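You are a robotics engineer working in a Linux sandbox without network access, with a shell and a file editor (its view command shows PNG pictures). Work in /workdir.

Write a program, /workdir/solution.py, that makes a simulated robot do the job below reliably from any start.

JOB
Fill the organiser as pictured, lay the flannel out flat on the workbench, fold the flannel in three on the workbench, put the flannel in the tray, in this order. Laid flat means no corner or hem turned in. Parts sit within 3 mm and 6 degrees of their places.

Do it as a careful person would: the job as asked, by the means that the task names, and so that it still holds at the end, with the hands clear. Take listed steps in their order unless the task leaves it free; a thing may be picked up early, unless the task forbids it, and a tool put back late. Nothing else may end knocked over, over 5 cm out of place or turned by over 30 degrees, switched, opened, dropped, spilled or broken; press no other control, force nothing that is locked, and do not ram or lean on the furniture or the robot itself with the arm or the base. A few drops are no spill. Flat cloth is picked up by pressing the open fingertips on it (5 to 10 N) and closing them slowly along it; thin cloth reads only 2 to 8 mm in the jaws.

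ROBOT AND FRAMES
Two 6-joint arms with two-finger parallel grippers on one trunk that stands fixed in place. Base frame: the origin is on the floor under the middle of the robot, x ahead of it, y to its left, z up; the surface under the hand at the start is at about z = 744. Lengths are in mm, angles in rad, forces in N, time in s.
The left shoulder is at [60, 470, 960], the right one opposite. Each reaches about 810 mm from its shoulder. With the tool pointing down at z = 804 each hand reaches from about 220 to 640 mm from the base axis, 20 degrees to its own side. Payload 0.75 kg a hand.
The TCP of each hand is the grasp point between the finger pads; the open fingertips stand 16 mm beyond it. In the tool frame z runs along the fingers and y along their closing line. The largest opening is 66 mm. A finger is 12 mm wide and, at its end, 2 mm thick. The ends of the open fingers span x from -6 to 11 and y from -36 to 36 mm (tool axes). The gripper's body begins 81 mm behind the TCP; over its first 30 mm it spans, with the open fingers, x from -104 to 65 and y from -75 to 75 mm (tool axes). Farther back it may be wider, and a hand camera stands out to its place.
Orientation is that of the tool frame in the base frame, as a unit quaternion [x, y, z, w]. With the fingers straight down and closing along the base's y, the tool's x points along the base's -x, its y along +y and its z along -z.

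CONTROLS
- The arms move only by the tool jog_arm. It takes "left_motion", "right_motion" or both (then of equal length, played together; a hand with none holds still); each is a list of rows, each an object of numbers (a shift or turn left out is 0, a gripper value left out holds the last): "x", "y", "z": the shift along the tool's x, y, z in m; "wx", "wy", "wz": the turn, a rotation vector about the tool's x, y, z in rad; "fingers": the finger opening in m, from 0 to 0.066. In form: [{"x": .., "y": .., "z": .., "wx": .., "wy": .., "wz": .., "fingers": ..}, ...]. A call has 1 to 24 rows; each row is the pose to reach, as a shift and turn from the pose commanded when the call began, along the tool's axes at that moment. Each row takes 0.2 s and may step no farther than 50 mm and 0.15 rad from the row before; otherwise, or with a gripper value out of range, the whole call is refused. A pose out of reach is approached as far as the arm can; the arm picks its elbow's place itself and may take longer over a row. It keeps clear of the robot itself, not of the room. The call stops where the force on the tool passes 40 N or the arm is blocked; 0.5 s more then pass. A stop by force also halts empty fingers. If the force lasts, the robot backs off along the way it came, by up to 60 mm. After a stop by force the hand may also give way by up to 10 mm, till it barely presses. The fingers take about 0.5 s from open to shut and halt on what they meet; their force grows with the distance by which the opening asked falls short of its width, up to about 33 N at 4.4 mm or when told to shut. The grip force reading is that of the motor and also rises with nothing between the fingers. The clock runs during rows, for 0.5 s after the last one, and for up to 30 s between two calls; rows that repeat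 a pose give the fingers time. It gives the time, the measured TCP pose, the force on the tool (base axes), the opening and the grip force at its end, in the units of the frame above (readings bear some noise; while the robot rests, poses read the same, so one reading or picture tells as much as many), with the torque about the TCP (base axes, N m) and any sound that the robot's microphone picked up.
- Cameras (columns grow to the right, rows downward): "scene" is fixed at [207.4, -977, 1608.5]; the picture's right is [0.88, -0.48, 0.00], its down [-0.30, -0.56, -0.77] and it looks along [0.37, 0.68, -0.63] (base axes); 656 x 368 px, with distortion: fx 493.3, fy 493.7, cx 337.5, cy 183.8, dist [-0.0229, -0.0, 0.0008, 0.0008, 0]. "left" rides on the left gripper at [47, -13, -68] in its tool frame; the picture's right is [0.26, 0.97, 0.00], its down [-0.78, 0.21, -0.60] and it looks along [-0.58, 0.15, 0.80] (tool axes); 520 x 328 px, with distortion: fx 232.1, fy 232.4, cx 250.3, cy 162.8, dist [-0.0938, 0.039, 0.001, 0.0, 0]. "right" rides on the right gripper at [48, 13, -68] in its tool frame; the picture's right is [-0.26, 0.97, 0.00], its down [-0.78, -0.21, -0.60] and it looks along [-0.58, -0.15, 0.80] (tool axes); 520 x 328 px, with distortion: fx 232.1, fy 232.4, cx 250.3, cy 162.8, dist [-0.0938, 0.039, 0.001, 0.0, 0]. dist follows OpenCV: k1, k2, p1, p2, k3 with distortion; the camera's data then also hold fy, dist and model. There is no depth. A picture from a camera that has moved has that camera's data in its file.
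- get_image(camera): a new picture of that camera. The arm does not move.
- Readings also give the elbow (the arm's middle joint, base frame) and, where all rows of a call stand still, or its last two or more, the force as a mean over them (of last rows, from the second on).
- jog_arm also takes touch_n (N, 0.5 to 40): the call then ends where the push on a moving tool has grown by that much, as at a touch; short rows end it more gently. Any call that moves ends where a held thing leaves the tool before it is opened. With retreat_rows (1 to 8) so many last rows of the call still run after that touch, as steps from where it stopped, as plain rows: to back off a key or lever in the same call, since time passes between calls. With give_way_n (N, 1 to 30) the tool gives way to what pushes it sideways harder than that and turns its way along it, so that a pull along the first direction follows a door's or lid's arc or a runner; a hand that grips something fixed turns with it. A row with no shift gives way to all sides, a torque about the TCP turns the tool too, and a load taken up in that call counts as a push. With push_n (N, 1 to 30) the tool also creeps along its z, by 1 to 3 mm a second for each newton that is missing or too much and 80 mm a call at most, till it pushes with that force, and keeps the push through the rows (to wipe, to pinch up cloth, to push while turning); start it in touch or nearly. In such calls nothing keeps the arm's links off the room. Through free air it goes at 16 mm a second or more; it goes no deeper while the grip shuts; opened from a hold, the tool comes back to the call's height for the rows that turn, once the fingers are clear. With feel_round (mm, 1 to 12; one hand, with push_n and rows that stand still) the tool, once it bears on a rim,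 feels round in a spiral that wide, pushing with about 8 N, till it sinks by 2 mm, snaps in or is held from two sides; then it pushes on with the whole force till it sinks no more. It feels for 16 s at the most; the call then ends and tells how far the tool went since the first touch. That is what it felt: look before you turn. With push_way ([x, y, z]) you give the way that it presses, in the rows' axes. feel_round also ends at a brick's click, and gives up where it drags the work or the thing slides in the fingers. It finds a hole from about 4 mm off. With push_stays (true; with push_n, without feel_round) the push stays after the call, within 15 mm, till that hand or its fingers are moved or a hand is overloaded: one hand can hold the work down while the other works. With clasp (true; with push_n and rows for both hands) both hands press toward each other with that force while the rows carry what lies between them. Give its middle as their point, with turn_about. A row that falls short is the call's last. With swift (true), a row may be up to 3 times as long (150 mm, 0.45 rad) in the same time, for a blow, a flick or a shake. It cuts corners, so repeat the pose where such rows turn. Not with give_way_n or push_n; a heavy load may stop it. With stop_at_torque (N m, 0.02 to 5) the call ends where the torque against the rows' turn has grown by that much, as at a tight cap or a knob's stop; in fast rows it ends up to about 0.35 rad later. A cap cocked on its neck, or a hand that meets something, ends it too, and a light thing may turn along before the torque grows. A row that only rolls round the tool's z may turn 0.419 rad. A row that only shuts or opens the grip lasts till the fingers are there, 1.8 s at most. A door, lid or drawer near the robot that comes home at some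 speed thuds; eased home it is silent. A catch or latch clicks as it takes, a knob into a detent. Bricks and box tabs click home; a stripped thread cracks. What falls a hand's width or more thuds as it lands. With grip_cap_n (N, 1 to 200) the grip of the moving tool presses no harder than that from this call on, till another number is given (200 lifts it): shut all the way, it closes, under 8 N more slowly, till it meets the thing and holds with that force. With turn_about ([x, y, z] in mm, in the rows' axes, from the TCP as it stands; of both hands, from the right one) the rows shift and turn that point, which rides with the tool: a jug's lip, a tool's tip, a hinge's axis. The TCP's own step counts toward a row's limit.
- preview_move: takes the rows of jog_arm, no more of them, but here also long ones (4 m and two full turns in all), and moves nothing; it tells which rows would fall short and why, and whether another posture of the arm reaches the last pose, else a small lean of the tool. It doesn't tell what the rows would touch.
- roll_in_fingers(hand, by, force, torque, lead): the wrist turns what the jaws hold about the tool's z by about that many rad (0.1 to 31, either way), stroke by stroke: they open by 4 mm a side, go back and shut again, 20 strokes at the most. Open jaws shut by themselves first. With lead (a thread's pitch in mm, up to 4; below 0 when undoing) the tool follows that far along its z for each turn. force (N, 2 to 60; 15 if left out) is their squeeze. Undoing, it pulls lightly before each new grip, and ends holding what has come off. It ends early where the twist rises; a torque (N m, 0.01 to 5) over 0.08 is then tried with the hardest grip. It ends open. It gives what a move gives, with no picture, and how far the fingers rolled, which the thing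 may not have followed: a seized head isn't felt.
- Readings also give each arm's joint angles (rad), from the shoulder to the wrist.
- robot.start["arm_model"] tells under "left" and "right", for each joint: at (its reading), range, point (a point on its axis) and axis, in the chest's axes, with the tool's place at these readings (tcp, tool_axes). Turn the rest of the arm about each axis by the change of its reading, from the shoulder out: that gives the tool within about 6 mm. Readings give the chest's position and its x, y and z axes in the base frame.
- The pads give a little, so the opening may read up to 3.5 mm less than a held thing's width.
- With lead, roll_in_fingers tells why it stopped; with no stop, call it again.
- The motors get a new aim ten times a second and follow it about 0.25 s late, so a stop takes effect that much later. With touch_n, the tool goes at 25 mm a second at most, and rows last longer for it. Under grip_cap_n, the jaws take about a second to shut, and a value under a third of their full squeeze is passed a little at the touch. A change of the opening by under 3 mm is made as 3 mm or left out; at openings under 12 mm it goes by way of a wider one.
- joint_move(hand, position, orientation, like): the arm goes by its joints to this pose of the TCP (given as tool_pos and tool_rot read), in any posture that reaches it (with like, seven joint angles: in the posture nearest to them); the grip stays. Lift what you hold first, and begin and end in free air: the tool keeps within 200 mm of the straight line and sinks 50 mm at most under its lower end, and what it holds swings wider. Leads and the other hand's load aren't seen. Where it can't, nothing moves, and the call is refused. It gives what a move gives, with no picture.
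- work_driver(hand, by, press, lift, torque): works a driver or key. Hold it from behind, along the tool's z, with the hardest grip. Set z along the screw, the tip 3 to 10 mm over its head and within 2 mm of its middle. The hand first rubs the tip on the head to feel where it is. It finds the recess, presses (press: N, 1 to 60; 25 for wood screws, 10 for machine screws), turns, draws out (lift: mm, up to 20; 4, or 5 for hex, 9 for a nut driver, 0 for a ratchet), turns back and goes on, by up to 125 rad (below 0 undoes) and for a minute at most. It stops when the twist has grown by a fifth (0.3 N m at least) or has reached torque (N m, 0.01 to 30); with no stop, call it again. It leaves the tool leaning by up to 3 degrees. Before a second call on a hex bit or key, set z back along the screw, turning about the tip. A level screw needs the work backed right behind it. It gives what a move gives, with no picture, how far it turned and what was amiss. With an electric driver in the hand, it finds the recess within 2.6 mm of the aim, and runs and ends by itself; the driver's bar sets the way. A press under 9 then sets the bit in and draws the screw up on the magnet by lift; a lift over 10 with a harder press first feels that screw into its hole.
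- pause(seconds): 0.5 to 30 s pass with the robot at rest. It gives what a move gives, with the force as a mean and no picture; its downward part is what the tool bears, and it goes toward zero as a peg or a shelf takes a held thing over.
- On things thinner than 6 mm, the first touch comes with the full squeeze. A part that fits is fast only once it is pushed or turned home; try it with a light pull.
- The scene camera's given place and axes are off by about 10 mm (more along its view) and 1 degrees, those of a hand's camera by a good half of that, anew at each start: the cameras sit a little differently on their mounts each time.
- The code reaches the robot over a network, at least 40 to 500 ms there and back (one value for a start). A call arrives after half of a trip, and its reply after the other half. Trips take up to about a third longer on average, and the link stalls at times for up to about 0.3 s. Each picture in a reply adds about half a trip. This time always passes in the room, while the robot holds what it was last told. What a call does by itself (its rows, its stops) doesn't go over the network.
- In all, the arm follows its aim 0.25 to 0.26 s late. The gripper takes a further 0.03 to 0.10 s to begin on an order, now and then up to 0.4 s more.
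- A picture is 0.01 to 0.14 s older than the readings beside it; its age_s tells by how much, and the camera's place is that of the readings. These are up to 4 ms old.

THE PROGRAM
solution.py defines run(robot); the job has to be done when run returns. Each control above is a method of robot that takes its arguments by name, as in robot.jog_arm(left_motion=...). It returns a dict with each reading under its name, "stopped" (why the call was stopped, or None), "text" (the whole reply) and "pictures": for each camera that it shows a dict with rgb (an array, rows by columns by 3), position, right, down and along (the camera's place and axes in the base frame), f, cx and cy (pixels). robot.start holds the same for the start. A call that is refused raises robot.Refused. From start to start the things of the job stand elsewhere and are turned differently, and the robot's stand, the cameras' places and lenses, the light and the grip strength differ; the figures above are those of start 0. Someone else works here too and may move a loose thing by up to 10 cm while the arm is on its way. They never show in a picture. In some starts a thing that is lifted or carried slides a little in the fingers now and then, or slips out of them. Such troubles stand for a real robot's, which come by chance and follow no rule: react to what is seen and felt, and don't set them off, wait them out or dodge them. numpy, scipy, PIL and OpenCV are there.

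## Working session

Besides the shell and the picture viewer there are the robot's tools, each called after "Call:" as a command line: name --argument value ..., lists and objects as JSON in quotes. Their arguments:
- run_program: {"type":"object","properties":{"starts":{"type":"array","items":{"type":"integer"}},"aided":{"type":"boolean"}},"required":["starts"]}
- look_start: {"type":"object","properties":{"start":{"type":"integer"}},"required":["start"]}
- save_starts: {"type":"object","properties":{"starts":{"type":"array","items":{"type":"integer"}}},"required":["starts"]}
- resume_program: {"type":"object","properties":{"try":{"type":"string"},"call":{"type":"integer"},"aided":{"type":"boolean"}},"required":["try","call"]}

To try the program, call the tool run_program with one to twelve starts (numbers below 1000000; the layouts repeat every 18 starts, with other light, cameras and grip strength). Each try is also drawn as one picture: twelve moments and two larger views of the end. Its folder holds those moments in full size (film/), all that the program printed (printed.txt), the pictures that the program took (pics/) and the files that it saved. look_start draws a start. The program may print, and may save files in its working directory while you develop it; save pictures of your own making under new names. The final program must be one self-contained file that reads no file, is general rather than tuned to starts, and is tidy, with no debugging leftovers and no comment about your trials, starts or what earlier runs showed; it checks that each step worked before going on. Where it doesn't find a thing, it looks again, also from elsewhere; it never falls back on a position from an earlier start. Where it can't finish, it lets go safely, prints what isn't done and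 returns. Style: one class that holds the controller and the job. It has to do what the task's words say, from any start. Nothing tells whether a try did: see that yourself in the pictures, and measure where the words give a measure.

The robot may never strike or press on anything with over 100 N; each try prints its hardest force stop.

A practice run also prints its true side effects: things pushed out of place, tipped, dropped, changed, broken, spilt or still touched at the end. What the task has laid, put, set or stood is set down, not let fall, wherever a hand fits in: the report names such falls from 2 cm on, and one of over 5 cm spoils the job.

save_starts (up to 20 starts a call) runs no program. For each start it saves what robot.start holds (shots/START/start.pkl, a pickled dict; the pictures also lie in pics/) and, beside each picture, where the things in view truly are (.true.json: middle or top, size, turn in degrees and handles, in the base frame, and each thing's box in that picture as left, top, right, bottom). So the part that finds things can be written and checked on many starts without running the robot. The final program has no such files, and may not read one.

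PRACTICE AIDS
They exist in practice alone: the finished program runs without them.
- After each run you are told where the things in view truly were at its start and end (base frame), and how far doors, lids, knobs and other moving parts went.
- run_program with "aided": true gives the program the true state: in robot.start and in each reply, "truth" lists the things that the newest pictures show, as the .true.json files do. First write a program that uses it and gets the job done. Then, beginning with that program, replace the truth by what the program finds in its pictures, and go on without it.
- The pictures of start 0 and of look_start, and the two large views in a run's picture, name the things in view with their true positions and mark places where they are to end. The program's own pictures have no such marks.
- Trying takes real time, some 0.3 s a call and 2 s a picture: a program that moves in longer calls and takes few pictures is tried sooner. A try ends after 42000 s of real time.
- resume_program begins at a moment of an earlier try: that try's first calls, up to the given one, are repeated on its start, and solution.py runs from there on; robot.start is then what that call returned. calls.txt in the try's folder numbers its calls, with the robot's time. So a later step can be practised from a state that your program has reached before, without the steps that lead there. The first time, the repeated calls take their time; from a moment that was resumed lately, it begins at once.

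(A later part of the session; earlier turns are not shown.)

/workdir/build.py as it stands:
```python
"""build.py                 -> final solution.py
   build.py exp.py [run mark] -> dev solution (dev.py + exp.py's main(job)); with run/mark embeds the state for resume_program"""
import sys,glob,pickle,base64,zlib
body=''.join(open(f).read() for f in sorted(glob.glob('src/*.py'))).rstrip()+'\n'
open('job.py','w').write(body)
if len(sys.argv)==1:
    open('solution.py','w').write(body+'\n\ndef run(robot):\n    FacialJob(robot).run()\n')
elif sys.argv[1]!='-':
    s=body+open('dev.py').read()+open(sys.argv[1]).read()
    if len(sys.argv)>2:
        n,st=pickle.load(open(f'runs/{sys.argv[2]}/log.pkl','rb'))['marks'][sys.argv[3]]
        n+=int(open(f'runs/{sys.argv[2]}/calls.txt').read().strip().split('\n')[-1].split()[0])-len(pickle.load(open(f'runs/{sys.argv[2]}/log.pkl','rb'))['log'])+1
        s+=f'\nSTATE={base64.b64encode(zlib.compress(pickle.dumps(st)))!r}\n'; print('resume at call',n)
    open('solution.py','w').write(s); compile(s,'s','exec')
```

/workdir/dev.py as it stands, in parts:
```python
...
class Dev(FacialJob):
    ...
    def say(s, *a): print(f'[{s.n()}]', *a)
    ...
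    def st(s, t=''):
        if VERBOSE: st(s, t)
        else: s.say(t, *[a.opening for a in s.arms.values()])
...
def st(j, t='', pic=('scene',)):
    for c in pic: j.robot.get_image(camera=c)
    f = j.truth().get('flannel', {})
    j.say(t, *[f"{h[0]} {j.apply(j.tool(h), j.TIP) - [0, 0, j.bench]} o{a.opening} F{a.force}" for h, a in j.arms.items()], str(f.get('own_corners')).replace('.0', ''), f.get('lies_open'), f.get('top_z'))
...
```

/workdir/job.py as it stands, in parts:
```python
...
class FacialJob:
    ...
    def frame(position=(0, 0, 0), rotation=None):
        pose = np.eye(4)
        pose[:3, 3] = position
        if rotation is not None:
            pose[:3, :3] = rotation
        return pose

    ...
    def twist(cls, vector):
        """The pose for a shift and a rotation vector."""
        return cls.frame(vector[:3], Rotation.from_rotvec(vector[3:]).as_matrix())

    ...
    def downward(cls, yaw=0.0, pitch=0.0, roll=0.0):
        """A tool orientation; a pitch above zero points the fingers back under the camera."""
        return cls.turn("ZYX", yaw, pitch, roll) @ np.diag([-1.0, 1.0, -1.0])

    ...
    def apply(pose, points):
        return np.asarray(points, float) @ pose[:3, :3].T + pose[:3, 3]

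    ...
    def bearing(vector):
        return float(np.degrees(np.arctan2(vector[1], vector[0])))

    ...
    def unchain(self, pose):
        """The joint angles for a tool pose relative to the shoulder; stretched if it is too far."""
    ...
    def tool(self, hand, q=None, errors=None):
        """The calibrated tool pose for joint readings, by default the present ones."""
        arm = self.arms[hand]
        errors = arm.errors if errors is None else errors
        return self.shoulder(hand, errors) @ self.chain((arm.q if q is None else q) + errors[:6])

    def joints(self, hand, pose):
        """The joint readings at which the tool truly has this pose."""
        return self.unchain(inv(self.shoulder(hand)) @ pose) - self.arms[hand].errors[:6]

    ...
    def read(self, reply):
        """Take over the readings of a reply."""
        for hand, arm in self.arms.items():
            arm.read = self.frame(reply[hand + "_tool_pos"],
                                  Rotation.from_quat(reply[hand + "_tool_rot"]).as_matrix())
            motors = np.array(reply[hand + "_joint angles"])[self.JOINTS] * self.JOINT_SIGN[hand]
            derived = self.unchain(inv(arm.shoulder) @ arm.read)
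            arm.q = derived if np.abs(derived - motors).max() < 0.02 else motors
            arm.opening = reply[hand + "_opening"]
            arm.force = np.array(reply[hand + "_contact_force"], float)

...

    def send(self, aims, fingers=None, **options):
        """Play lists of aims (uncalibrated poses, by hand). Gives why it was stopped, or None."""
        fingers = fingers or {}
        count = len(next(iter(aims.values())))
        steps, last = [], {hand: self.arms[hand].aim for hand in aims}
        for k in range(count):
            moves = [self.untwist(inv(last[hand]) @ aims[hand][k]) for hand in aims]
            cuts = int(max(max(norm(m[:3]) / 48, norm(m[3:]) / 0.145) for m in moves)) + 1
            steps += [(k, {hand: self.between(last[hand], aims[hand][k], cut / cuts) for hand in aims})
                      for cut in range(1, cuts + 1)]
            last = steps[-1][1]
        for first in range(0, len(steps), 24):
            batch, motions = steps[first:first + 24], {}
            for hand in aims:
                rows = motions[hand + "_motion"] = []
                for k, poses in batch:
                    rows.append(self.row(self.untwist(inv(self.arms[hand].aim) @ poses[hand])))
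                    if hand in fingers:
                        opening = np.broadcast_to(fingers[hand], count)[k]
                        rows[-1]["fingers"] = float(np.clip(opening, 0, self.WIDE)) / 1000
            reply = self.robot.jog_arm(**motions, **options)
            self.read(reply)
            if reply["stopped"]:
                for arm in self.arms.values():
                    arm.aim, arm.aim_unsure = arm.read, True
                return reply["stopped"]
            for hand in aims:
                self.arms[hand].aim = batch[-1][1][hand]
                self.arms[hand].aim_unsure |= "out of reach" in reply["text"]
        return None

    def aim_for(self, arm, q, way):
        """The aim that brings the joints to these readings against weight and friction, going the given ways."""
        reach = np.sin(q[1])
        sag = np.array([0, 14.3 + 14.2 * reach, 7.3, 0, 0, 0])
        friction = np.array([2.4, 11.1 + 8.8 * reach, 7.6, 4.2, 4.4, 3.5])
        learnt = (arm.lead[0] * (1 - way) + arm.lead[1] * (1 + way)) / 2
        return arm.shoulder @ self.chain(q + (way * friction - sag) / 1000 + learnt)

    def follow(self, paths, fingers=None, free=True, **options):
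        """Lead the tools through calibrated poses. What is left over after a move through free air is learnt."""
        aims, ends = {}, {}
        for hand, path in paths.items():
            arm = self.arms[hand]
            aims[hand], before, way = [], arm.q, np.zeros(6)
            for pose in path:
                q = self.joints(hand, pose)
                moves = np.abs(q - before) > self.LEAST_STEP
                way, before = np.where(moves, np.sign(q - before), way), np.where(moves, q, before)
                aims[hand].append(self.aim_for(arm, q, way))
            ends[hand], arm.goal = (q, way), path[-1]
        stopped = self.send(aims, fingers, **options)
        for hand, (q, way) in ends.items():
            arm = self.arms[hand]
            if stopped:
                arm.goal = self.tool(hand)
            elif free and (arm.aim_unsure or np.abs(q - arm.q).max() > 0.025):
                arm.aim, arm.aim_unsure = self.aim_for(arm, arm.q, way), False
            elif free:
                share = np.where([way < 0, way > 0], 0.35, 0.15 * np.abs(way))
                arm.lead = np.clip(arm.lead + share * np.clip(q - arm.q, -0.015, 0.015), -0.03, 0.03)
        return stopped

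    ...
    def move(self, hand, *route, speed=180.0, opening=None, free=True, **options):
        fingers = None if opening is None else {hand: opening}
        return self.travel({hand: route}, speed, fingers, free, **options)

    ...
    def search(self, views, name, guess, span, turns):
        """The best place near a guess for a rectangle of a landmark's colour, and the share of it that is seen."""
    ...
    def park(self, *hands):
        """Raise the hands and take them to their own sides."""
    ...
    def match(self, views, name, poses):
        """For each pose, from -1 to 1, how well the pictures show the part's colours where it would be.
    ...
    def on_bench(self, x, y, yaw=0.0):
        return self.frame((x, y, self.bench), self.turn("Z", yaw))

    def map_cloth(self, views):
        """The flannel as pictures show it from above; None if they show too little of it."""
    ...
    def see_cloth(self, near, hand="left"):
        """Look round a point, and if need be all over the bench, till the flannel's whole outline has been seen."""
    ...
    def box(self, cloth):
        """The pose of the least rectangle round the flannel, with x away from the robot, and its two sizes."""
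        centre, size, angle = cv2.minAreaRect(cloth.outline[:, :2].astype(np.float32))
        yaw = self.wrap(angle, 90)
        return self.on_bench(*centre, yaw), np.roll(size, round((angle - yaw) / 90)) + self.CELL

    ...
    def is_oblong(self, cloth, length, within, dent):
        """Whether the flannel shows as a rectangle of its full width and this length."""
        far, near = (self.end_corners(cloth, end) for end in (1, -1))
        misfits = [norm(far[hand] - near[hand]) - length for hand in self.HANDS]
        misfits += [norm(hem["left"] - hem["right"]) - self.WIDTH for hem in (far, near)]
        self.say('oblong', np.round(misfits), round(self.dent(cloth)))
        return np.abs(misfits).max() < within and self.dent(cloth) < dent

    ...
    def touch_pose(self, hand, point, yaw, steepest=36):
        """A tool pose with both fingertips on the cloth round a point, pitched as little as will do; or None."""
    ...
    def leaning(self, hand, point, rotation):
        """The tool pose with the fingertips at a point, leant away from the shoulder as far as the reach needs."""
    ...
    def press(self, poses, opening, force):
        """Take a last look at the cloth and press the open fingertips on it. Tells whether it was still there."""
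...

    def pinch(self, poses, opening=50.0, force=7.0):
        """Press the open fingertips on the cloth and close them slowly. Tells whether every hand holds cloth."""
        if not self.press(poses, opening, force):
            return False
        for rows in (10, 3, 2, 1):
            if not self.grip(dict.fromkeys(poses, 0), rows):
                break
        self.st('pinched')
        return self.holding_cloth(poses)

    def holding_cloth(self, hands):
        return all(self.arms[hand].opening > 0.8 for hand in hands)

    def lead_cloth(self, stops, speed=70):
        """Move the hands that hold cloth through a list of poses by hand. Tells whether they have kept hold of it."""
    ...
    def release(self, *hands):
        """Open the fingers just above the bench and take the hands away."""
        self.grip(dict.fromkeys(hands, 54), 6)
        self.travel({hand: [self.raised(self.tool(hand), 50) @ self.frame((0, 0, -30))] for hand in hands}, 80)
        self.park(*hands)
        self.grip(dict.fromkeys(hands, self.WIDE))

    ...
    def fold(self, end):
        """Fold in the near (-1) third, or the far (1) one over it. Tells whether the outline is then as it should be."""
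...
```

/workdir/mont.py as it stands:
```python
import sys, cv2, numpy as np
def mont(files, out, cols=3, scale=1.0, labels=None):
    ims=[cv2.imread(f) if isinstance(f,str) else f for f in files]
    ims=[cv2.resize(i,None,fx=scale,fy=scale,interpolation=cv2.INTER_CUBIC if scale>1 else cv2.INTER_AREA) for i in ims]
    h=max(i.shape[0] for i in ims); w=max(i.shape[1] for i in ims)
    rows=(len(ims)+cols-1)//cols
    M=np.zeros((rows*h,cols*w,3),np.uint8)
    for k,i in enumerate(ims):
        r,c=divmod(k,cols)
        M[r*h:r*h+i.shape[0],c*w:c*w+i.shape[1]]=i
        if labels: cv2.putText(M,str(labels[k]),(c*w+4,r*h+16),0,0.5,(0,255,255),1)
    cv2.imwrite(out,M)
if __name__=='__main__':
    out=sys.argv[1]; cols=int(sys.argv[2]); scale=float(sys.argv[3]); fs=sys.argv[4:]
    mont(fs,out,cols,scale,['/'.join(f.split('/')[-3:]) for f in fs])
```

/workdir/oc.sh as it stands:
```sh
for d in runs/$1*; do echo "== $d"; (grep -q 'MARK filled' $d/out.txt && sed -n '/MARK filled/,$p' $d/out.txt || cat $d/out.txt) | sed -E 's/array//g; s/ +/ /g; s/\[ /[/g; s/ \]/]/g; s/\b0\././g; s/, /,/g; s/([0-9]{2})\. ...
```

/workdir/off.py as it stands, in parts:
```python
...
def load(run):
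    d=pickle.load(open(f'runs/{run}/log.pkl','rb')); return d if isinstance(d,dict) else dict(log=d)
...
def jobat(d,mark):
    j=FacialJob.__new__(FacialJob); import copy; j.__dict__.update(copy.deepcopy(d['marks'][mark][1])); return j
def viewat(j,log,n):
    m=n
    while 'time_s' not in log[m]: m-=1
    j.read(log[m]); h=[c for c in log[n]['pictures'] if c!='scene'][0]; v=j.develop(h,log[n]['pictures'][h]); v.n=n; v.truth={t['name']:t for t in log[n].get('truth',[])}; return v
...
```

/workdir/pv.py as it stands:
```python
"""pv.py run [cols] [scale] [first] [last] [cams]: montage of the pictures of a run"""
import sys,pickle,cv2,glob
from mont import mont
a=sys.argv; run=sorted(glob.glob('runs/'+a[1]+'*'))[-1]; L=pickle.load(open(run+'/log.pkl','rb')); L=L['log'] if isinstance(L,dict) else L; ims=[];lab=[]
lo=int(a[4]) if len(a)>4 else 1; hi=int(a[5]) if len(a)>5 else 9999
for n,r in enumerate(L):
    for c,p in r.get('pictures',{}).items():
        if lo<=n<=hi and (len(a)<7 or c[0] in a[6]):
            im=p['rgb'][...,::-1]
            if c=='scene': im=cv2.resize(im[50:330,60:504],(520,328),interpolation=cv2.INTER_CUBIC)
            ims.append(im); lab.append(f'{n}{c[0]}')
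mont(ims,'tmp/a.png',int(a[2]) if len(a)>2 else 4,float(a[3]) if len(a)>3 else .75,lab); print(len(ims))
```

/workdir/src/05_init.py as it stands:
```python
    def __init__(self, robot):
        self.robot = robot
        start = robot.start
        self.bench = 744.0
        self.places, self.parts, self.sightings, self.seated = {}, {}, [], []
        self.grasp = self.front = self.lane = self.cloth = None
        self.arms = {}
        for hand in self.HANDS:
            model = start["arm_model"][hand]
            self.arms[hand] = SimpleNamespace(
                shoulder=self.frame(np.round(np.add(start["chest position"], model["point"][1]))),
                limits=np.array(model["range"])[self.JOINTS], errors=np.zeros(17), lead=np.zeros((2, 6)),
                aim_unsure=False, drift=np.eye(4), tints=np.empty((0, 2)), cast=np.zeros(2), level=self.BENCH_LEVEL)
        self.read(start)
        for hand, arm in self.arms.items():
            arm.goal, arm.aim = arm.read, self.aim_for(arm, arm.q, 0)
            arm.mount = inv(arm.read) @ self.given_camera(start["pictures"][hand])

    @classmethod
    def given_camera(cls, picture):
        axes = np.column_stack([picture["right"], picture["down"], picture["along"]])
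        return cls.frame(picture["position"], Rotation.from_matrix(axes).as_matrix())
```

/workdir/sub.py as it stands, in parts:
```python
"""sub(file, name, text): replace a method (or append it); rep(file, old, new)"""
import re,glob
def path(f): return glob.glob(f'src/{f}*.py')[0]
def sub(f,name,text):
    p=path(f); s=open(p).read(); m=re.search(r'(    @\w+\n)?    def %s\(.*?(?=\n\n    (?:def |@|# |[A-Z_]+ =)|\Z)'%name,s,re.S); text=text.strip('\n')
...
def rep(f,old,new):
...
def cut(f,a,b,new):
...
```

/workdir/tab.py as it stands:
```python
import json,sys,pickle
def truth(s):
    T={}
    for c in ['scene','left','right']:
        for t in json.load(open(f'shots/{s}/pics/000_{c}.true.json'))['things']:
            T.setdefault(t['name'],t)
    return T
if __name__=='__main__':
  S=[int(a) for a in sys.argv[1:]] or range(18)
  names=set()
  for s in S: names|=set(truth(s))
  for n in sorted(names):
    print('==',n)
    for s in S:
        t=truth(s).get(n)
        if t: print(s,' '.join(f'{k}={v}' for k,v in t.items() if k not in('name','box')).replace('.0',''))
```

```bash
cd /workdir && cat > t25.py <<'E'
from off import *
import copy
d=load(sys.argv[1]); L=d['log']; j=jobat(d,sys.argv[2]); n0=d['marks'][sys.argv[2]][0]
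class Rp:
    n=n0
    def __getattr__(s,name):
        def f(**k):
            Rp.n+=1; r=L[Rp.n]
            assert r['call'][0]==name,(Rp.n,name,r['call'][0]); return r
        return f
j.robot=Rp(); j.say=lambda *a:None; j.mark=j.note_cloth=lambda *a:None; j.st=lambda *a: j.robot.get_image()
keep=[k for k in d['keep'] if k[0]<=n0][-1]; j2=copy.copy(j); j2.arms=copy.deepcopy(j.arms); j.cloth=j.map_cloth([viewat(j2,L,k) for k in keep[2]])
old=j.follow
def fol(paths,*a,**k):
    r=old(paths,*a,**k); s=str(Rp.n)
    for h,p in paths.items():
        A=j.arms[h]; q=j.joints(h,p[-1]); f=lambda v:np.round(1e3*v).astype(int)
        s+=f" {h[0]} err{f(A.q-q)} {(j.tool(h)-p[-1])[:3,3].round()} aim-goal{f(j.unchain(inv(A.shoulder)@A.aim)-q)[1:3]} lead{f(A.lead[:,1:3]).ravel()}"
    print(s); return r
j.follow=fol
j.fold(-1); j.fold(1)
E
python3 t25.py 028_start54 flat | sed -E 's/ +/ /g; s/\[ /[/g' | head -32
```

```text
11 l err[-1 0 -3 -8 6 1] [-2. -1. 1.] aim-goal[-15 2] lead[-4 1 -9 2] r err[-2 -2 6 -3 -4 -2] [1. -2. -0.] aim-goal[-8 0] lead[0 -3 -2 -2]
14 l err[1 5 -8 0 7 0] [1. -0. -0.] aim-goal[-15 3] lead[-4 1 -9 2] r err[0 4 -4 -1 -1 0] [1. 1. -1.] aim-goal[-8 -2] lead[0 -3 -2 -2]
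15 l err[2 -13 0 2 -1 0] [2. -2. 5.] aim-goal[-16 3] lead[-4 1 -9 2] r err[0 -19 0 -1 3 2] [2. 3. 8.] aim-goal[-8 -2] lead[0 -3 -2 -2]
16 l err[2 -12 -5 2 3 -4] [3. -3. 6.] aim-goal[-16 -6] lead[-4 1 -9 2] r err[-1 -14 -2 1 2 1] [2. 2. 6.] aim-goal[-8 -10] lead[0 -3 -2 -2]
20 l err[14 -27 -2 -7 -4 16] [8. -2. 13.] aim-goal[-16 -14] lead[-4 1 -9 2] r err[-9 -18 -13 3 6 -12] [7. 4. 11.] aim-goal[-38 -18] lead[0 -3 -2 -2]
22 l err[9 -24 1 -8 -1 17] [5. -0. 11.] aim-goal[-40 3] lead[-4 1 -9 2] r err[-5 -17 -6 2 -1 -15] [5. 2. 10.] aim-goal[-36 -2] lead[0 -3 -2 -2]
24 l err[10 -13 -9 -5 6 14] [6. 0. 9.] aim-goal[-15 -14] lead[-4 1 -9 2] r err[-8 -4 -15 3 8 -17] [6. 1. 7.] aim-goal[-8 -18] lead[0 -3 -2 -2]
26 l err[7 -21 -7 -17 4 28] [4. -2. 14.] aim-goal[-16 -14] lead[-4 1 -9 2] r err[-4 -10 -12 11 1 -24] [4. 3. 9.] aim-goal[-8 -18] lead[0 -3 -2 -2]
28 l err[5 -22 -2 -14 -5 15] [4. -3. 13.] aim-goal[-17 -14] lead[-4 1 -9 2] r err[0 -17 -9 5 4 -13] [3. 4. 12.] aim-goal[-10 -18] lead[0 -3 -2 -2]
30 l err[12 -19 -2 -13 1 7] [6. 1. 12.] aim-goal[-49 3] lead[-4 1 -9 2] r err[-5 -18 -4 1 6 -4] [4. -1. 11.] aim-goal[-10 -18] lead[0 -3 -2 -2]
32 l err[12 -24 9 -13 -12 8] [5. 3. 12.] aim-goal[-71 -6] lead[-4 1 -9 2] r err[-2 -12 -10 4 3 -6] [3. 1. 10.] aim-goal[-56 -28] lead[0 -3 -2 -2]
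33 l err[-12 -5 0 7 6 -8] [-2. -2. 1.] aim-goal[-23 3] lead[-2 1 -9 2] r err[4 1 -8 2 11 9] [-0. 1. 2.] aim-goal[-19 -2] lead[-1 -2 -2 1]
35 l err[-4 1 -3 -10 -1 -3] [-3. -3. 0.] aim-goal[-15 -14] lead[-2 2 -9 3]
37 l err[2 15 -24 1 15 -1] [2. -0. -1.] aim-goal[-41 3] lead[-8 4 -11 8]
39 l err[-12 -15 10 5 4 -17] [-4. -2. 1.] aim-goal[-27 9] lead[-2 3 -9 5]
40 l err[-5 35 -24 -4 15 7] [-4. -1. -15.] aim-goal[18 -19] lead[-2 3 -9 5]
42 l err[15 -31 14 1 -5 -1] [9. 4. 15.] aim-goal[-17 5] lead[-2 3 -9 5]
43 l err[7 -31 5 -5 -19 -1] [8. -5. 18.] aim-goal[-17 -12] lead[-2 3 -9 5]
44 l err[4 -11 -7 -1 -5 -1] [5. -2. 9.] aim-goal[-17 -12] lead[-2 3 -9 5]
45 l err[2 -20 -1 -4 -6 -6] [3. -4. 11.] aim-goal[-47 5] lead[-2 3 -9 5]
47 l err[2 -26 8 1 -14 2] [3. -3. 12.] aim-goal[-45 -12] lead[-2 3 -9 5]
48 l err[24 -23 11 -15 -12 21] [-2. 4. 3.] aim-goal[-21 -12] lead[3 -1 -7 3]
49 l err[-6 -28 2 5 -2 -10] [-3. -0. 14.] aim-goal[-41 -14] lead[3 -1 -7 3]
51 l err[8 9 11 1 -6 4] [4. 3. -8.] aim-goal[-13 3] lead[2 -3 -10 -1]
53 l err[10 1 3 6 1 6] [-1. 4. -1.] aim-goal[-17 0] lead[1 -3 -10 -2]
54 l err[4 -3 3 -6 -1 8] [1. 1. 1.] aim-goal[-18 -1] lead[2 -4 -9 -3] r err[3 2 6 -3 -7 6] [-1. 1. -3.] aim-goal[-10 1] lead[-1 -3 -3 -1]
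57 l err[4 -8 11 -1 -5 6] [1. 3. 2.] aim-goal[-17 -19] lead[2 -4 -9 -3] r err[-1 1 12 5 -1 -8] [-3. -2. -5.] aim-goal[-11 -1] lead[-1 -3 -3 -1]
58 l err[3 -18 -22 -2 -3 -9] [10. -3. 21.] aim-goal[-17 -19] lead[2 -4 -9 -3] r err[-2 -21 -25 10 0 1] [10. 6. 24.] aim-goal[-11 -17] lead[-1 -3 -3 -1]
59 l err[2 -14 -24 3 0 -31] [10. -3. 19.] aim-goal[-17 -2] lead[2 -4 -9 -3] r err[-1 -19 -13 8 -10 16] [8. 4. 18.] aim-goal[-11 -1] lead[-1 -3 -3 -1]
62 l err[0 15 -19 2 12 3] [-0. 0. -4.] aim-goal[-44 -19] lead[2 -4 -9 -3] r err[0 8 1 3 0 -2] [-2. -0. -6.] aim-goal[-11 -17] lead[-1 -3 -3 -1]
64 l err[3 -2 19 2 -6 -3] [-2. 4. -5.] aim-goal[-42 -2] lead[2 -4 -9 -3] r err[-7 -1 2 7 -3 1] [2. -3. 0.] aim-goal[-45 -1] lead[-1 -3 -3 -1]
66 l err[2 8 -3 5 0 -14] [1. 2. -4.] aim-goal[-41 -2] lead[2 -4 -9 -3] r err[-3 4 -10 1 7 2] [2. -1. 1.] aim-goal[-43 -1] lead[-1 -3 -3 -1]
```

```bash
cd /workdir
cat > e12.py <<'E'

def main(j):
    h='left'; a=j.arms[h]; f=lambda v:np.round(1e3*v).astype(int)
    P=[j.frame(p,j.downward(y,t)) for p,y,t in [((330,450,1030),0,0),((450,50,950),-90,10),((560,300,930),40,-20),((300,200,900),-135,0)]]
    def tour(t):
        for p in P:
            j.move(h,p,speed=230,free=False); j.say(t,f(a.q-j.joints(h,p)),(j.tool(h)-p)[:3,3])
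    j.park('right'); tour('base')
    def sync(aim):
        r=j.robot.joint_move(hand=h,position=aim[:3,3].tolist(),orientation=Rotation.from_matrix(aim[:3,:3]).as_quat().tolist(),like=j.robot.log[-1][h+'_joint angles'])
        j.read(r); j.say(r['time_s']-j.robot.log[-2]['time_s'],f(a.q-j.unchain(inv(a.shoulder)@aim)),[l for l in r['text'].split('\n') if not re.match('left_|right_|chest|time',l)]); a.aim=aim
    sync(a.aim); tour('sync1')
    good=a.aim; j.send({h:[good@j.twist(np.array([6,-5,8,.03,-.02,.03]))]}); a.aim=good; tour('bad')
    sync(good); tour('sync2')
E
python3 build.py e12.py
```

```text
(no output)
```

Call:
run_program --starts '[54]'

```text
start 54: the program ran to its end; ended at 93 s after 26 calls; force stops 0; side effects: none; picture: runs/029_start54/film.png
truly, at the start (base frame, mm): cleanser bottle middle [406.0, 219.0, 789.0], turned -88.0 degrees; rose toner flask middle [407.0, 470.0, 754.0], turned -13.0 degrees; serum dropper bottle middle [331.0, 353.0, 784.0], turned -50.0 degrees; clay mask pot middle [323.0, 291.0, 768.0], turned -88.0 degrees; mask mixing cup middle [337.0, 188.0, 767.0], turned 34.0 degrees; eye balm pot middle [275.0, 372.0, 766.0], turned -168.0 degrees; flannel middle [488.0, 2.0, 755.0], its own corners [[511.0, -90.0, 740.0], [502.0, -19.0, 740.0], [526.0, 185.0, 748.0], [633.0, -32.0, 742.0]], 41% lying open; workbench top [641.0, -41.0, 738.0], turned -88.0 degrees; cloth tray top [488.0, -311.0, 741.0], turned -115.0 degrees; facial kit board middle [437.0, 296.0, 741.0], turned -88.0 degrees
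truly, at the end (base frame, mm): cleanser bottle middle [406.0, 219.0, 789.0], turned -88.0 degrees; rose toner flask middle [407.0, 470.0, 754.0], turned -13.0 degrees; serum dropper bottle middle [331.0, 353.0, 784.0], turned -50.0 degrees; clay mask pot middle [323.0, 291.0, 768.0], turned -88.0 degrees; mask mixing cup middle [337.0, 188.0, 767.0], turned 34.0 degrees; eye balm pot middle [275.0, 372.0, 766.0], turned -168.0 degrees; flannel middle [488.0, 2.0, 755.0], its own corners [[511.0, -90.0, 740.0], [502.0, -19.0, 740.0], [526.0, 185.0, 748.0], [633.0, -32.0, 742.0]], 41% lying open; workbench top [641.0, -41.0, 738.0], turned -88.0 degrees; facial kit board middle [437.0, 296.0, 741.0], turned -88.0 degrees; facial organiser middle [532.0, 300.0, 758.0], turned -88.0 degrees; tray middle [488.0, -311.0, 747.0], turned -115.0 degrees
```

```bash
cd /workdir && bash oc.sh 029
```

```text
== runs/029_start54
[2] base [0 -3 6 8 -2 -1] [-1.1 1.8 -1.]
[3] base [-3 -24 57 1 -36 -8] [-13 14 -9.]
[5] base [-1 4 -1 7 3 -4] [.1 .5 -1.3]
[6] base [0 1 0 0 -1 0] [.1 -. -.3]
[7] 1.0 [2 27 0 3 3 -2] []
[9] sync1 [-3 -6 4 4 -4 -2] [-.5 . .4]
[10] sync1 [-1 -58 108 -2 -59 -11] [-13 15 -4.6]
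[12] sync1 [3 -7 6 -1 0 3] [-.7 2.1 1.8]
[13] sync1 [0 -4 -4 1 4 -1] [.8 -.6 2.6]
[16] bad [23 68 -42 7 8 56] [13 6.9 -6.5]
[17] bad [2 -23 112 -18 -62 28] [-14 15 -24]
[18] bad [5 45 -27 -15 1 44] [4.2 -2. -16]
[19] bad [28 12 14 -25 0 70] [.4 7.8 -7.9]
[20] 1.0 [6 24 14 -9 -1 8] []
[22] sync2 [3 -7 -6 6 12 7] [-1.2 2.2 3.8]
[23] sync2 [-4 -26 50 2 -31 -7] [-14 13 -6.]
[25] sync2 [2 -10 16 2 -11 -1] [-1.2 1.6 .4]
[26] sync2 [-3 -3 -1 2 -3 -6] [.2 -1.2 1.3]
```

```bash
cd /workdir && python3 - <<'E'
from off import *
import re,glob,collections
C=collections.Counter()
for p in sorted(glob.glob('runs/02[0-9]_*')):
    try: L=load(p.split('/')[1])['log']
    except Exception: continue
    for r in L[1:]:
        if r['call'][0] in('jog_arm',):
            for l in r['text'].split('\n'):
                if not re.match('left_|right_|chest|time|truth',l): C[re.sub(r'[\d.]+','#',re.sub(r'(\d+, )+','',l))[:230]]+=1
for k,v in C.most_common(14): print(v,k)
E
```

```text
3037 left joints allow a turn about the tool's z of: [#-#]
474 right joints allow a turn about the tool's z of: [#-#]
41 left hand out of reach, approached as far as the arm can: row # (row #: the arm would meet the robot's body; short by # mm and # rad)
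8 left joints allow a turn about the tool's z of: [#]
5 stopped in row # (left hand): the held thing left the tool; the commanded pose is now the measured one
4 right joints allow a turn about the tool's z of: [#]
2 stopped in row # (right hand): the held thing left the tool; the commanded pose is now the measured one
1 right hand out of reach, approached as far as the arm can: row # (row #: joint # at its end (# is at the shoulder); short by # mm and # rad)
```

```bash
cd /workdir && python3 - <<'E'
from off import *
import re,glob,collections
for p in sorted(glob.glob('runs/02[0-9]_*')):
    try: L=load(p.split('/')[1])['log']
    except Exception: continue
    k=[(n,re.search(r'short by[^)]*',r['text'])[0][9:],np.round(r['left_tool_pos']).astype(int).tolist()) for n,r in enumerate(L) if n and r['call'][0]=='jog_arm' and 'out of reach' in r['text']]
    if k: print(p,len(k),k[:2])
L=load('029_start54')['log']
for n in (3,10): print(L[n]['left_joint angles'],L[n]['left_contact_force'],L[n]['time_s']-L[n-1]['time_s'],len(L[n]['call'][1]['left_motion']))
E
```

```text
runs/020_start33 1 [(70, '4.0 mm and 0.052 rad', [200, 504, 881])]
runs/025_start51 40 [(223, '11.0 mm and 0.0 rad', [243, 515, 791]), (224, '25.0 mm and 0.0 rad', [243, 515, 791])]
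runs/027_start59 1 [(540, '6.0 mm and 0.0 rad', [555, 267, 777])]
[0.866, 1.049, 0.0, 0.255, -0.127, 1.967, -0.745] [-4.9, 5.6, 0.6] 3.999999999999999 16
[0.864, 1.018, 0.0, 0.298, -0.124, 1.948, -0.744] [-6.8, 9.9, -2.1] 3.9999999999999964 16
```

```bash
cd /workdir && python3 - <<'E'
from sub import *
rep('20','''            motors = np.array(reply[hand + "_joint angles"])[self.JOINTS] * self.JOINT_SIGN[hand]
''','''            arm.posture = list(reply[hand + "_joint angles"])
            motors = np.array(arm.posture)[self.JOINTS] * self.JOINT_SIGN[hand]
''')
cut('20','    def send(','    def send(','''    def anchor(self, hand):
        """Set the robot's commanded pose to the arm's aim, since a stop changes it by an unknown amount."""
        arm = self.arms[hand]
        try:
            reply = self.robot.joint_move(hand=hand, position=arm.aim[:3, 3].tolist(), like=arm.posture,
                                          orientation=Rotation.from_matrix(arm.aim[:3, :3]).as_quat().tolist())
        except self.robot.Refused as e:
            self.say('anchor refused', e)
            arm.aim = self.aim_for(arm, arm.q, 0)
            return
        self.read(reply)
        arm.aim_unsure = bool(reply["stopped"])

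''')
rep('20','''        fingers = fingers or {}
''','''        for hand in aims:
            if self.arms[hand].aim_unsure:
                self.anchor(hand)
        fingers = fingers or {}
''')
cut('20','''            if reply["stopped"]:
                for arm''','        return None\n\n    def aim_for','''            for hand, arm in self.arms.items():
                astray = bool(reply["stopped"]) or f"{hand} hand out of reach" in reply["text"]
                arm.aim_unsure |= astray
                if hand in aims:
                    arm.aim = self.aim_for(arm, arm.q, 0) if astray else batch[-1][1][hand]
            if reply["stopped"]:
                return reply["stopped"]
''')
cut('20','''            if stopped:
                arm.goal = self.tool(hand)''','                share = np.where','''            if free and not arm.aim_unsure and np.abs(q - arm.q).max() < 0.025:
''')
rep('20','ends[hand], arm.goal = (q, way), path[-1]','ends[hand] = q, way')
rep('05','arm.goal, arm.aim = arm.read, self.aim_for(arm, arm.q, 0)','arm.aim = self.aim_for(arm, arm.q, 0)')
rep('05','aim_unsure=False','aim_unsure=True')
sub('80','pinch','''
    def pinch(self, poses, opening=50.0, force=7.0):
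        """Press the open fingertips on the cloth and close them slowly. Tells whether every hand holds cloth."""
        if not self.press(poses, opening, force):
            return False
        aims = {hand: self.arms[hand].aim for hand in poses}
        for rows in (10, 3, 2, 1):
            fingers = {hand: np.linspace(self.arms[hand].opening, 0, rows + 1)[1:] for hand in poses}
            if not self.send({hand: [aim] * rows for hand, aim in aims.items()}, fingers):
                break
        self.st('pinched')
        return self.holding_cloth(poses)
''')
E
grep -n "\.goal" src/*; cat > e13.py <<'E'

VERBOSE=True
def main(j):
    R='right'
    for h,a in j.arms.items(): a.aim_unsure=True; a.posture=list(j.robot.start[h+'_joint angles'])
    c=j.see_cloth(j.lane[:3,3],R); P,size=j.box(c); T=j.on_bench(*j.places['tray']); yp=j.bearing(P[:,0]); yt=j.places['tray'][2]
    def at(F,x,y,z,yaw,pitch=0): return {R:j.leaning(R,j.apply(F,(x,y,z)),j.downward(yaw,pitch))}
    if MODE=='C':
        j.pinch({R:j.touch_pose(R,j.apply(P,(0,-122+14,0)),yp)},66,10)
        j.lead_cloth([at(P,0,-110,60,yp),at(P,0,-90,160,yp),at(P,0,-60,270,yp),at(T,100,0,270,yt-90),at(T,100,0,215,yt-90),at(T,10,0,120,yt-90),at(T,-95,0,20,yt-90)])
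    if MODE=='D':
        j.pinch({R:j.touch_pose(R,j.apply(P,(-68+14,0,0)),yp-90)},66,10)
        j.lead_cloth([at(P,-50,0,50,yp-90),at(P,-20,-10,120,yp-90),at(T,0,200,120,yt),at(T,0,40,100,yt),at(T,0,-5,60,yt),at(T,0,-42,20,yt)])
    if MODE=='A':
        j.pinch({R:j.touch_pose(R,j.apply(P,(68-14,0,0)),yp+90)},66,10)
        j.lead_cloth([at(P,50,0,50,yp+90),at(P,20,-10,120,yp+90),at(T,0,200,120,yt),at(T,0,40,100,yt),at(T,0,-5,60,yt),at(T,0,-42,20,yt)])
    j.release(R); j.see_cloth(T[:3,3],R); j.is_oblong(j.cloth,135,1,1); j.st()
MODE='C'
E
python3 build.py e13.py 028_start54 fold2
```

```text
resume at call 449
```

Call:
resume_program --try "028_start54" --call 449 --aided true

```text
start 54: the program ran to its end; ended at 934 s after 37 calls; force stops 0; side effects: none; picture: runs/030_start54/film.png
truly, at the start (base frame, mm): cleanser bottle middle [406.0, 219.0, 789.0], turned -88.0 degrees; rose toner flask middle [407.0, 470.0, 754.0], turned -13.0 degrees; serum dropper bottle middle [331.0, 353.0, 784.0], turned -50.0 degrees; clay mask pot middle [323.0, 291.0, 768.0], turned -88.0 degrees; mask mixing cup middle [337.0, 188.0, 767.0], turned 34.0 degrees; eye balm pot middle [275.0, 372.0, 766.0], turned -168.0 degrees; flannel middle [488.0, 2.0, 755.0], its own corners [[511.0, -90.0, 740.0], [502.0, -19.0, 740.0], [526.0, 185.0, 748.0], [633.0, -32.0, 742.0]], 41% lying open; workbench top [641.0, -41.0, 738.0], turned -88.0 degrees; cloth tray top [488.0, -311.0, 741.0], turned -115.0 degrees; facial kit board middle [437.0, 296.0, 741.0], turned -88.0 degrees
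truly, at the end (base frame, mm): cleanser bottle middle [561.0, 367.0, 799.0], turned -87.0 degrees; rose toner flask middle [563.0, 301.0, 797.0], turned -86.0 degrees; serum dropper bottle middle [566.0, 235.0, 794.0], turned -91.0 degrees; clay mask pot middle [501.0, 364.0, 778.0], turned -86.0 degrees; mask mixing cup middle [503.0, 299.0, 777.0], turned -173.0 degrees; eye balm pot middle [506.0, 232.0, 776.0], turned -89.0 degrees; flannel middle [488.0, -315.0, 757.0], its own corners [[374.0, -288.0, 744.0], [584.0, -365.0, 756.0], [613.0, -261.0, 744.0], [382.0, -222.0, 750.0]], 37% lying open; workbench top [641.0, -41.0, 738.0], turned -88.0 degrees; facial kit board middle [438.0, 296.0, 741.0], turned -88.0 degrees; tray middle [488.0, -311.0, 747.0], turned -115.0 degrees; facial organiser middle [533.0, 300.0, 758.0], turned -88.0 degrees
```

```bash
cd /workdir && bash oc.sh 030; python3 pv.py 030 4 0.75 10; cp tmp/a.png tmp/b.png; sed -i "s/^MODE=.*/MODE='D'/" e13.py; python3 build.py e13.py 028_start54 fold2
```

```text
== runs/030_start54
[6] cloth 2 .37 [459 9. .] [140 264] [[48,-126,10],[37,105,21],[-62,110,25],[-61,-118,24]] .37 32; drift [-. -1. -.] .99
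[10] pressed 6.5
[11] pressed .9; pinched l [326 452 278] o65 r [455 -95 9.7] o9.4 [[477,-130,747],[488,87,758],[390,98,761],[404,-128,777]] .34 779.0; led l [326 452 278] o65 r [464 -102 63] o8.1 [[480,-138,802],[482,72,758],[383,76,762],[409,-130,832]] .32 834.0; led l [326 452 278] o65 r [458 -82 161] o7.9 [[469,-118,900],[467,26,758],[366,23,753],[401,-109,928]] .24 929.0; led l [326 452 278] o65 r [459 -52 269] o7.7 [[466,-86,1001],[485,-13,807],[382,-31,807],[397,-81,1025]] .15 1029.0; led l [326 452 278] o65 r [585 -347 270] o7.0 [[549,-352,993],[603,-370,798],[602,-252,826],[577,-311,1054]] .14 1054.0; led l [326 452 278] o65 r [585 -347 213] o7.0 [[547,-352,939],[605,-377,762],[617,-263,763],[583,-307,993]] .15 993.0; led l [326 452 278] o65 r [503 -308 122] o7.0 [[465,-316,847],[608,-375,760],[615,-262,745],[502,-267,899]] .25 899.0; led l [326 452 278] o65 r [413 -269 23] o7.4 [[373,-286,744],[577,-358,761],[613,-261,744],[410,-229,806]] .35 806.0
[36] cloth 2 .4 [503 -309 -4.9] [270 175] [[-115,17,7],[102,-38,19],[120,69,7],[-114,83,13]] .37 43
[36] oblong [116 105 -94 -119] 9
[37] l [326 452 278] o65 r [327 -449 275] o66 [[374,-288,744],[584,-365,756],[613,-261,744],[382,-222,750]] .37 780.0
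11
resume at call 449
```

View /workdir/tmp/b.png

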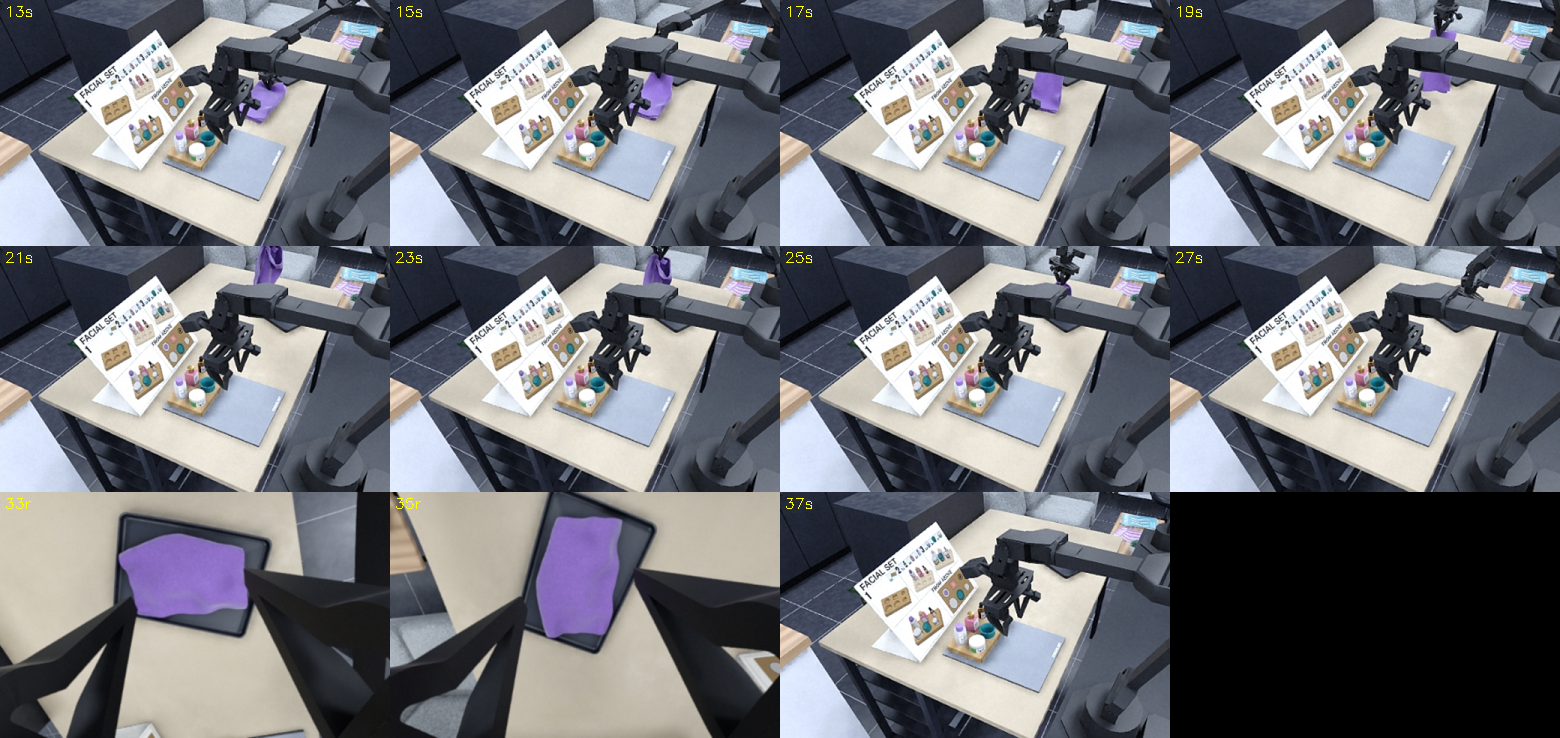

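Call:
resume_program --try "028_start54" --call 449 --aided true

```text
start 54: the program ran to its end; ended at 931 s after 35 calls; force stops 0; side effects: none; picture: runs/031_start54/film.png
truly, at the start (base frame, mm): cleanser bottle middle [406.0, 219.0, 789.0], turned -88.0 degrees; rose toner flask middle [407.0, 470.0, 754.0], turned -13.0 degrees; serum dropper bottle middle [331.0, 353.0, 784.0], turned -50.0 degrees; clay mask pot middle [323.0, 291.0, 768.0], turned -88.0 degrees; mask mixing cup middle [337.0, 188.0, 767.0], turned 34.0 degrees; eye balm pot middle [275.0, 372.0, 766.0], turned -168.0 degrees; flannel middle [488.0, 2.0, 755.0], its own corners [[511.0, -90.0, 740.0], [502.0, -19.0, 740.0], [526.0, 185.0, 748.0], [633.0, -32.0, 742.0]], 41% lying open; workbench top [641.0, -41.0, 738.0], turned -88.0 degrees; cloth tray top [488.0, -311.0, 741.0], turned -115.0 degrees; facial kit board middle [437.0, 296.0, 741.0], turned -88.0 degrees
truly, at the end (base frame, mm): cleanser bottle middle [561.0, 367.0, 799.0], turned -87.0 degrees; rose toner flask middle [563.0, 301.0, 797.0], turned -86.0 degrees; serum dropper bottle middle [566.0, 235.0, 794.0], turned -91.0 degrees; clay mask pot middle [501.0, 364.0, 778.0], turned -86.0 degrees; mask mixing cup middle [503.0, 299.0, 777.0], turned -173.0 degrees; eye balm pot middle [506.0, 232.0, 776.0], turned -89.0 degrees; flannel middle [488.0, -286.0, 757.0], its own corners [[528.0, -258.0, 744.0], [430.0, -206.0, 752.0], [366.0, -303.0, 761.0], [497.0, -334.0, 744.0]], 29% lying open; workbench top [641.0, -41.0, 738.0], turned -88.0 degrees; facial kit board middle [438.0, 296.0, 741.0], turned -88.0 degrees; tray middle [488.0, -311.0, 747.0], turned -115.0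 degrees; facial organiser middle [533.0, 300.0, 758.0], turned -88.0 degrees
```

```bash
cd /workdir && bash oc.sh 031 | sed 's/l \[326 452 278\] o65//g'; python3 pv.py 031 5 0.6 10; cp tmp/a.png tmp/b.png; sed -i "s/^MODE=.*/MODE='A'/" e13.py; python3 build.py e13.py 028_start54 fold2
```

```text
== runs/031_start54
[6] cloth 2 .37 [459 9. .] [140 264] [[48,-126,10],[37,105,21],[-62,110,25],[-61,-118,24]] .37 32; drift [-3. -. -.] .99
[10] pressed 6.5
[11] pressed .5; pinched  r [410 5.8 9.9] o7.9 [[487,-119,747],[479,104,758],[382,115,762],[378,-112,761]] .33 780.0; led  r [410 8.7 52] o7.4 [[468,-119,747],[472,105,758],[382,118,790],[363,-102,774]] .3 818.0; led  r [441 -2.3 121] o7.4 [[428,-99,746],[432,83,755],[372,74,851],[360,-45,814]] .18 888.0; led  r [578 -124 120] o7.0 [[569,-176,746],[513,-74,750],[466,-136,822],[533,-182,819]] .19 887.0; led  r [510 -270 100] o6.8 [[541,-245,744],[460,-171,764],[395,-256,809],[512,-316,774]] .22 867.0; led  r [493 -312 62] o6.8 [[524,-264,744],[439,-205,754],[377,-300,777],[494,-350,746]] .24 829.0; led  r [478 -343 23] o7.2 [[516,-273,744],[435,-215,752],[360,-305,766],[487,-352,743]] .27 796.0
[34] cloth 2 .33 [489 -274 -27] [206 172] [[36,47,7],[-75,45,15],[-83,-71,24],[46,-35,7]] .29 54
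[34] oblong [68 58 -77 -88] 13
[35]  r [327 -451 276] o66 [[528,-258,744],[430,-206,752],[366,-303,761],[497,-334,744]] .29 791.0
10
resume at call 449
```

Call:
resume_program --try "028_start54" --call 449 --aided true

```text
start 54: the program ran to its end; ended at 935 s after 36 calls; force stops 0; side effects: none; picture: runs/032_start54/film.png
truly, at the start (base frame, mm): cleanser bottle middle [406.0, 219.0, 789.0], turned -88.0 degrees; rose toner flask middle [407.0, 470.0, 754.0], turned -13.0 degrees; serum dropper bottle middle [331.0, 353.0, 784.0], turned -50.0 degrees; clay mask pot middle [323.0, 291.0, 768.0], turned -88.0 degrees; mask mixing cup middle [337.0, 188.0, 767.0], turned 34.0 degrees; eye balm pot middle [275.0, 372.0, 766.0], turned -168.0 degrees; flannel middle [488.0, 2.0, 755.0], its own corners [[511.0, -90.0, 740.0], [502.0, -19.0, 740.0], [526.0, 185.0, 748.0], [633.0, -32.0, 742.0]], 41% lying open; workbench top [641.0, -41.0, 738.0], turned -88.0 degrees; cloth tray top [488.0, -311.0, 741.0], turned -115.0 degrees; facial kit board middle [437.0, 296.0, 741.0], turned -88.0 degrees
truly, at the end (base frame, mm): cleanser bottle middle [561.0, 367.0, 799.0], turned -87.0 degrees; rose toner flask middle [563.0, 301.0, 797.0], turned -86.0 degrees; serum dropper bottle middle [566.0, 235.0, 794.0], turned -91.0 degrees; clay mask pot middle [501.0, 364.0, 778.0], turned -86.0 degrees; mask mixing cup middle [503.0, 299.0, 777.0], turned -173.0 degrees; eye balm pot middle [506.0, 232.0, 776.0], turned -89.0 degrees; flannel middle [486.0, -289.0, 751.0], its own corners [[354.0, -288.0, 750.0], [589.0, -358.0, 756.0], [617.0, -289.0, 760.0], [400.0, -207.0, 760.0]], 38% lying open; workbench top [641.0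, -41.0, 738.0], turned -88.0 degrees; facial kit board middle [438.0, 296.0, 741.0], turned -88.0 degrees; tray middle [488.0, -311.0, 747.0], turned -115.0 degrees; facial organiser middle [533.0, 300.0, 758.0], turned -88.0 degrees
```

```bash
cd /workdir && bash oc.sh 032 | sed 's/l \[326 452 278\] o65//g'; python3 pv.py 032 5 0.6 10; python3 -c "
import cv2,numpy as np
cv2.imwrite('tmp/a.png',np.vstack([cv2.imread('tmp/b.png'),cv2.imread('tmp/a.png')]))"
```

```text
== runs/032_start54
[6] cloth 2 .37 [459 9. .] [140 264] [[48,-126,10],[37,105,21],[-62,110,25],[-61,-118,24]] .37 32; drift [-. -. -.] 1.0
[10] pressed 9.8
[11] pressed 2.3; pinched  r [508 9.9 14] o7.0 [[505,-118,747],[497,108,758],[399,115,761],[402,-110,761]] .34 768.0; led  r [509 7. 49] o4.3 [[503,-119,757],[518,106,754],[412,116,761],[405,-111,761]] .32 800.0; led  r [478 -3.1 119] o4.3 [[513,-110,811],[524,77,792],[447,95,747],[437,-114,756]] .21 871.0; led  r [577 -125 120] o4.3 [[480,-182,814],[633,-180,771],[666,-96,752],[469,-108,752]] .22 873.0; led  r [510 -271 100] o4.3 [[393,-229,796],[601,-298,775],[626,-221,761],[447,-158,765]] .28 855.0; led  r [491 -312 62] o4.3 [[367,-286,763],[588,-343,755],[617,-271,767],[404,-203,759]] .33 817.0; led  r [477 -343 21] o4.3 [[354,-288,750],[587,-359,756],[613,-288,759],[402,-209,760]] .37 777.0
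[35] cloth 2 .42 [494 -280 -17] [276 160] [[-118,-40,13],[127,-32,19],[131,42,23],[-100,52,23]] .38 32
[35] oblong [138 133 -95 -93] 17
[36]  r [327 -450 275] o66 [[354,-288,750],[589,-358,756],[617,-289,760],[400,-207,760]] .38 769.0
10
```

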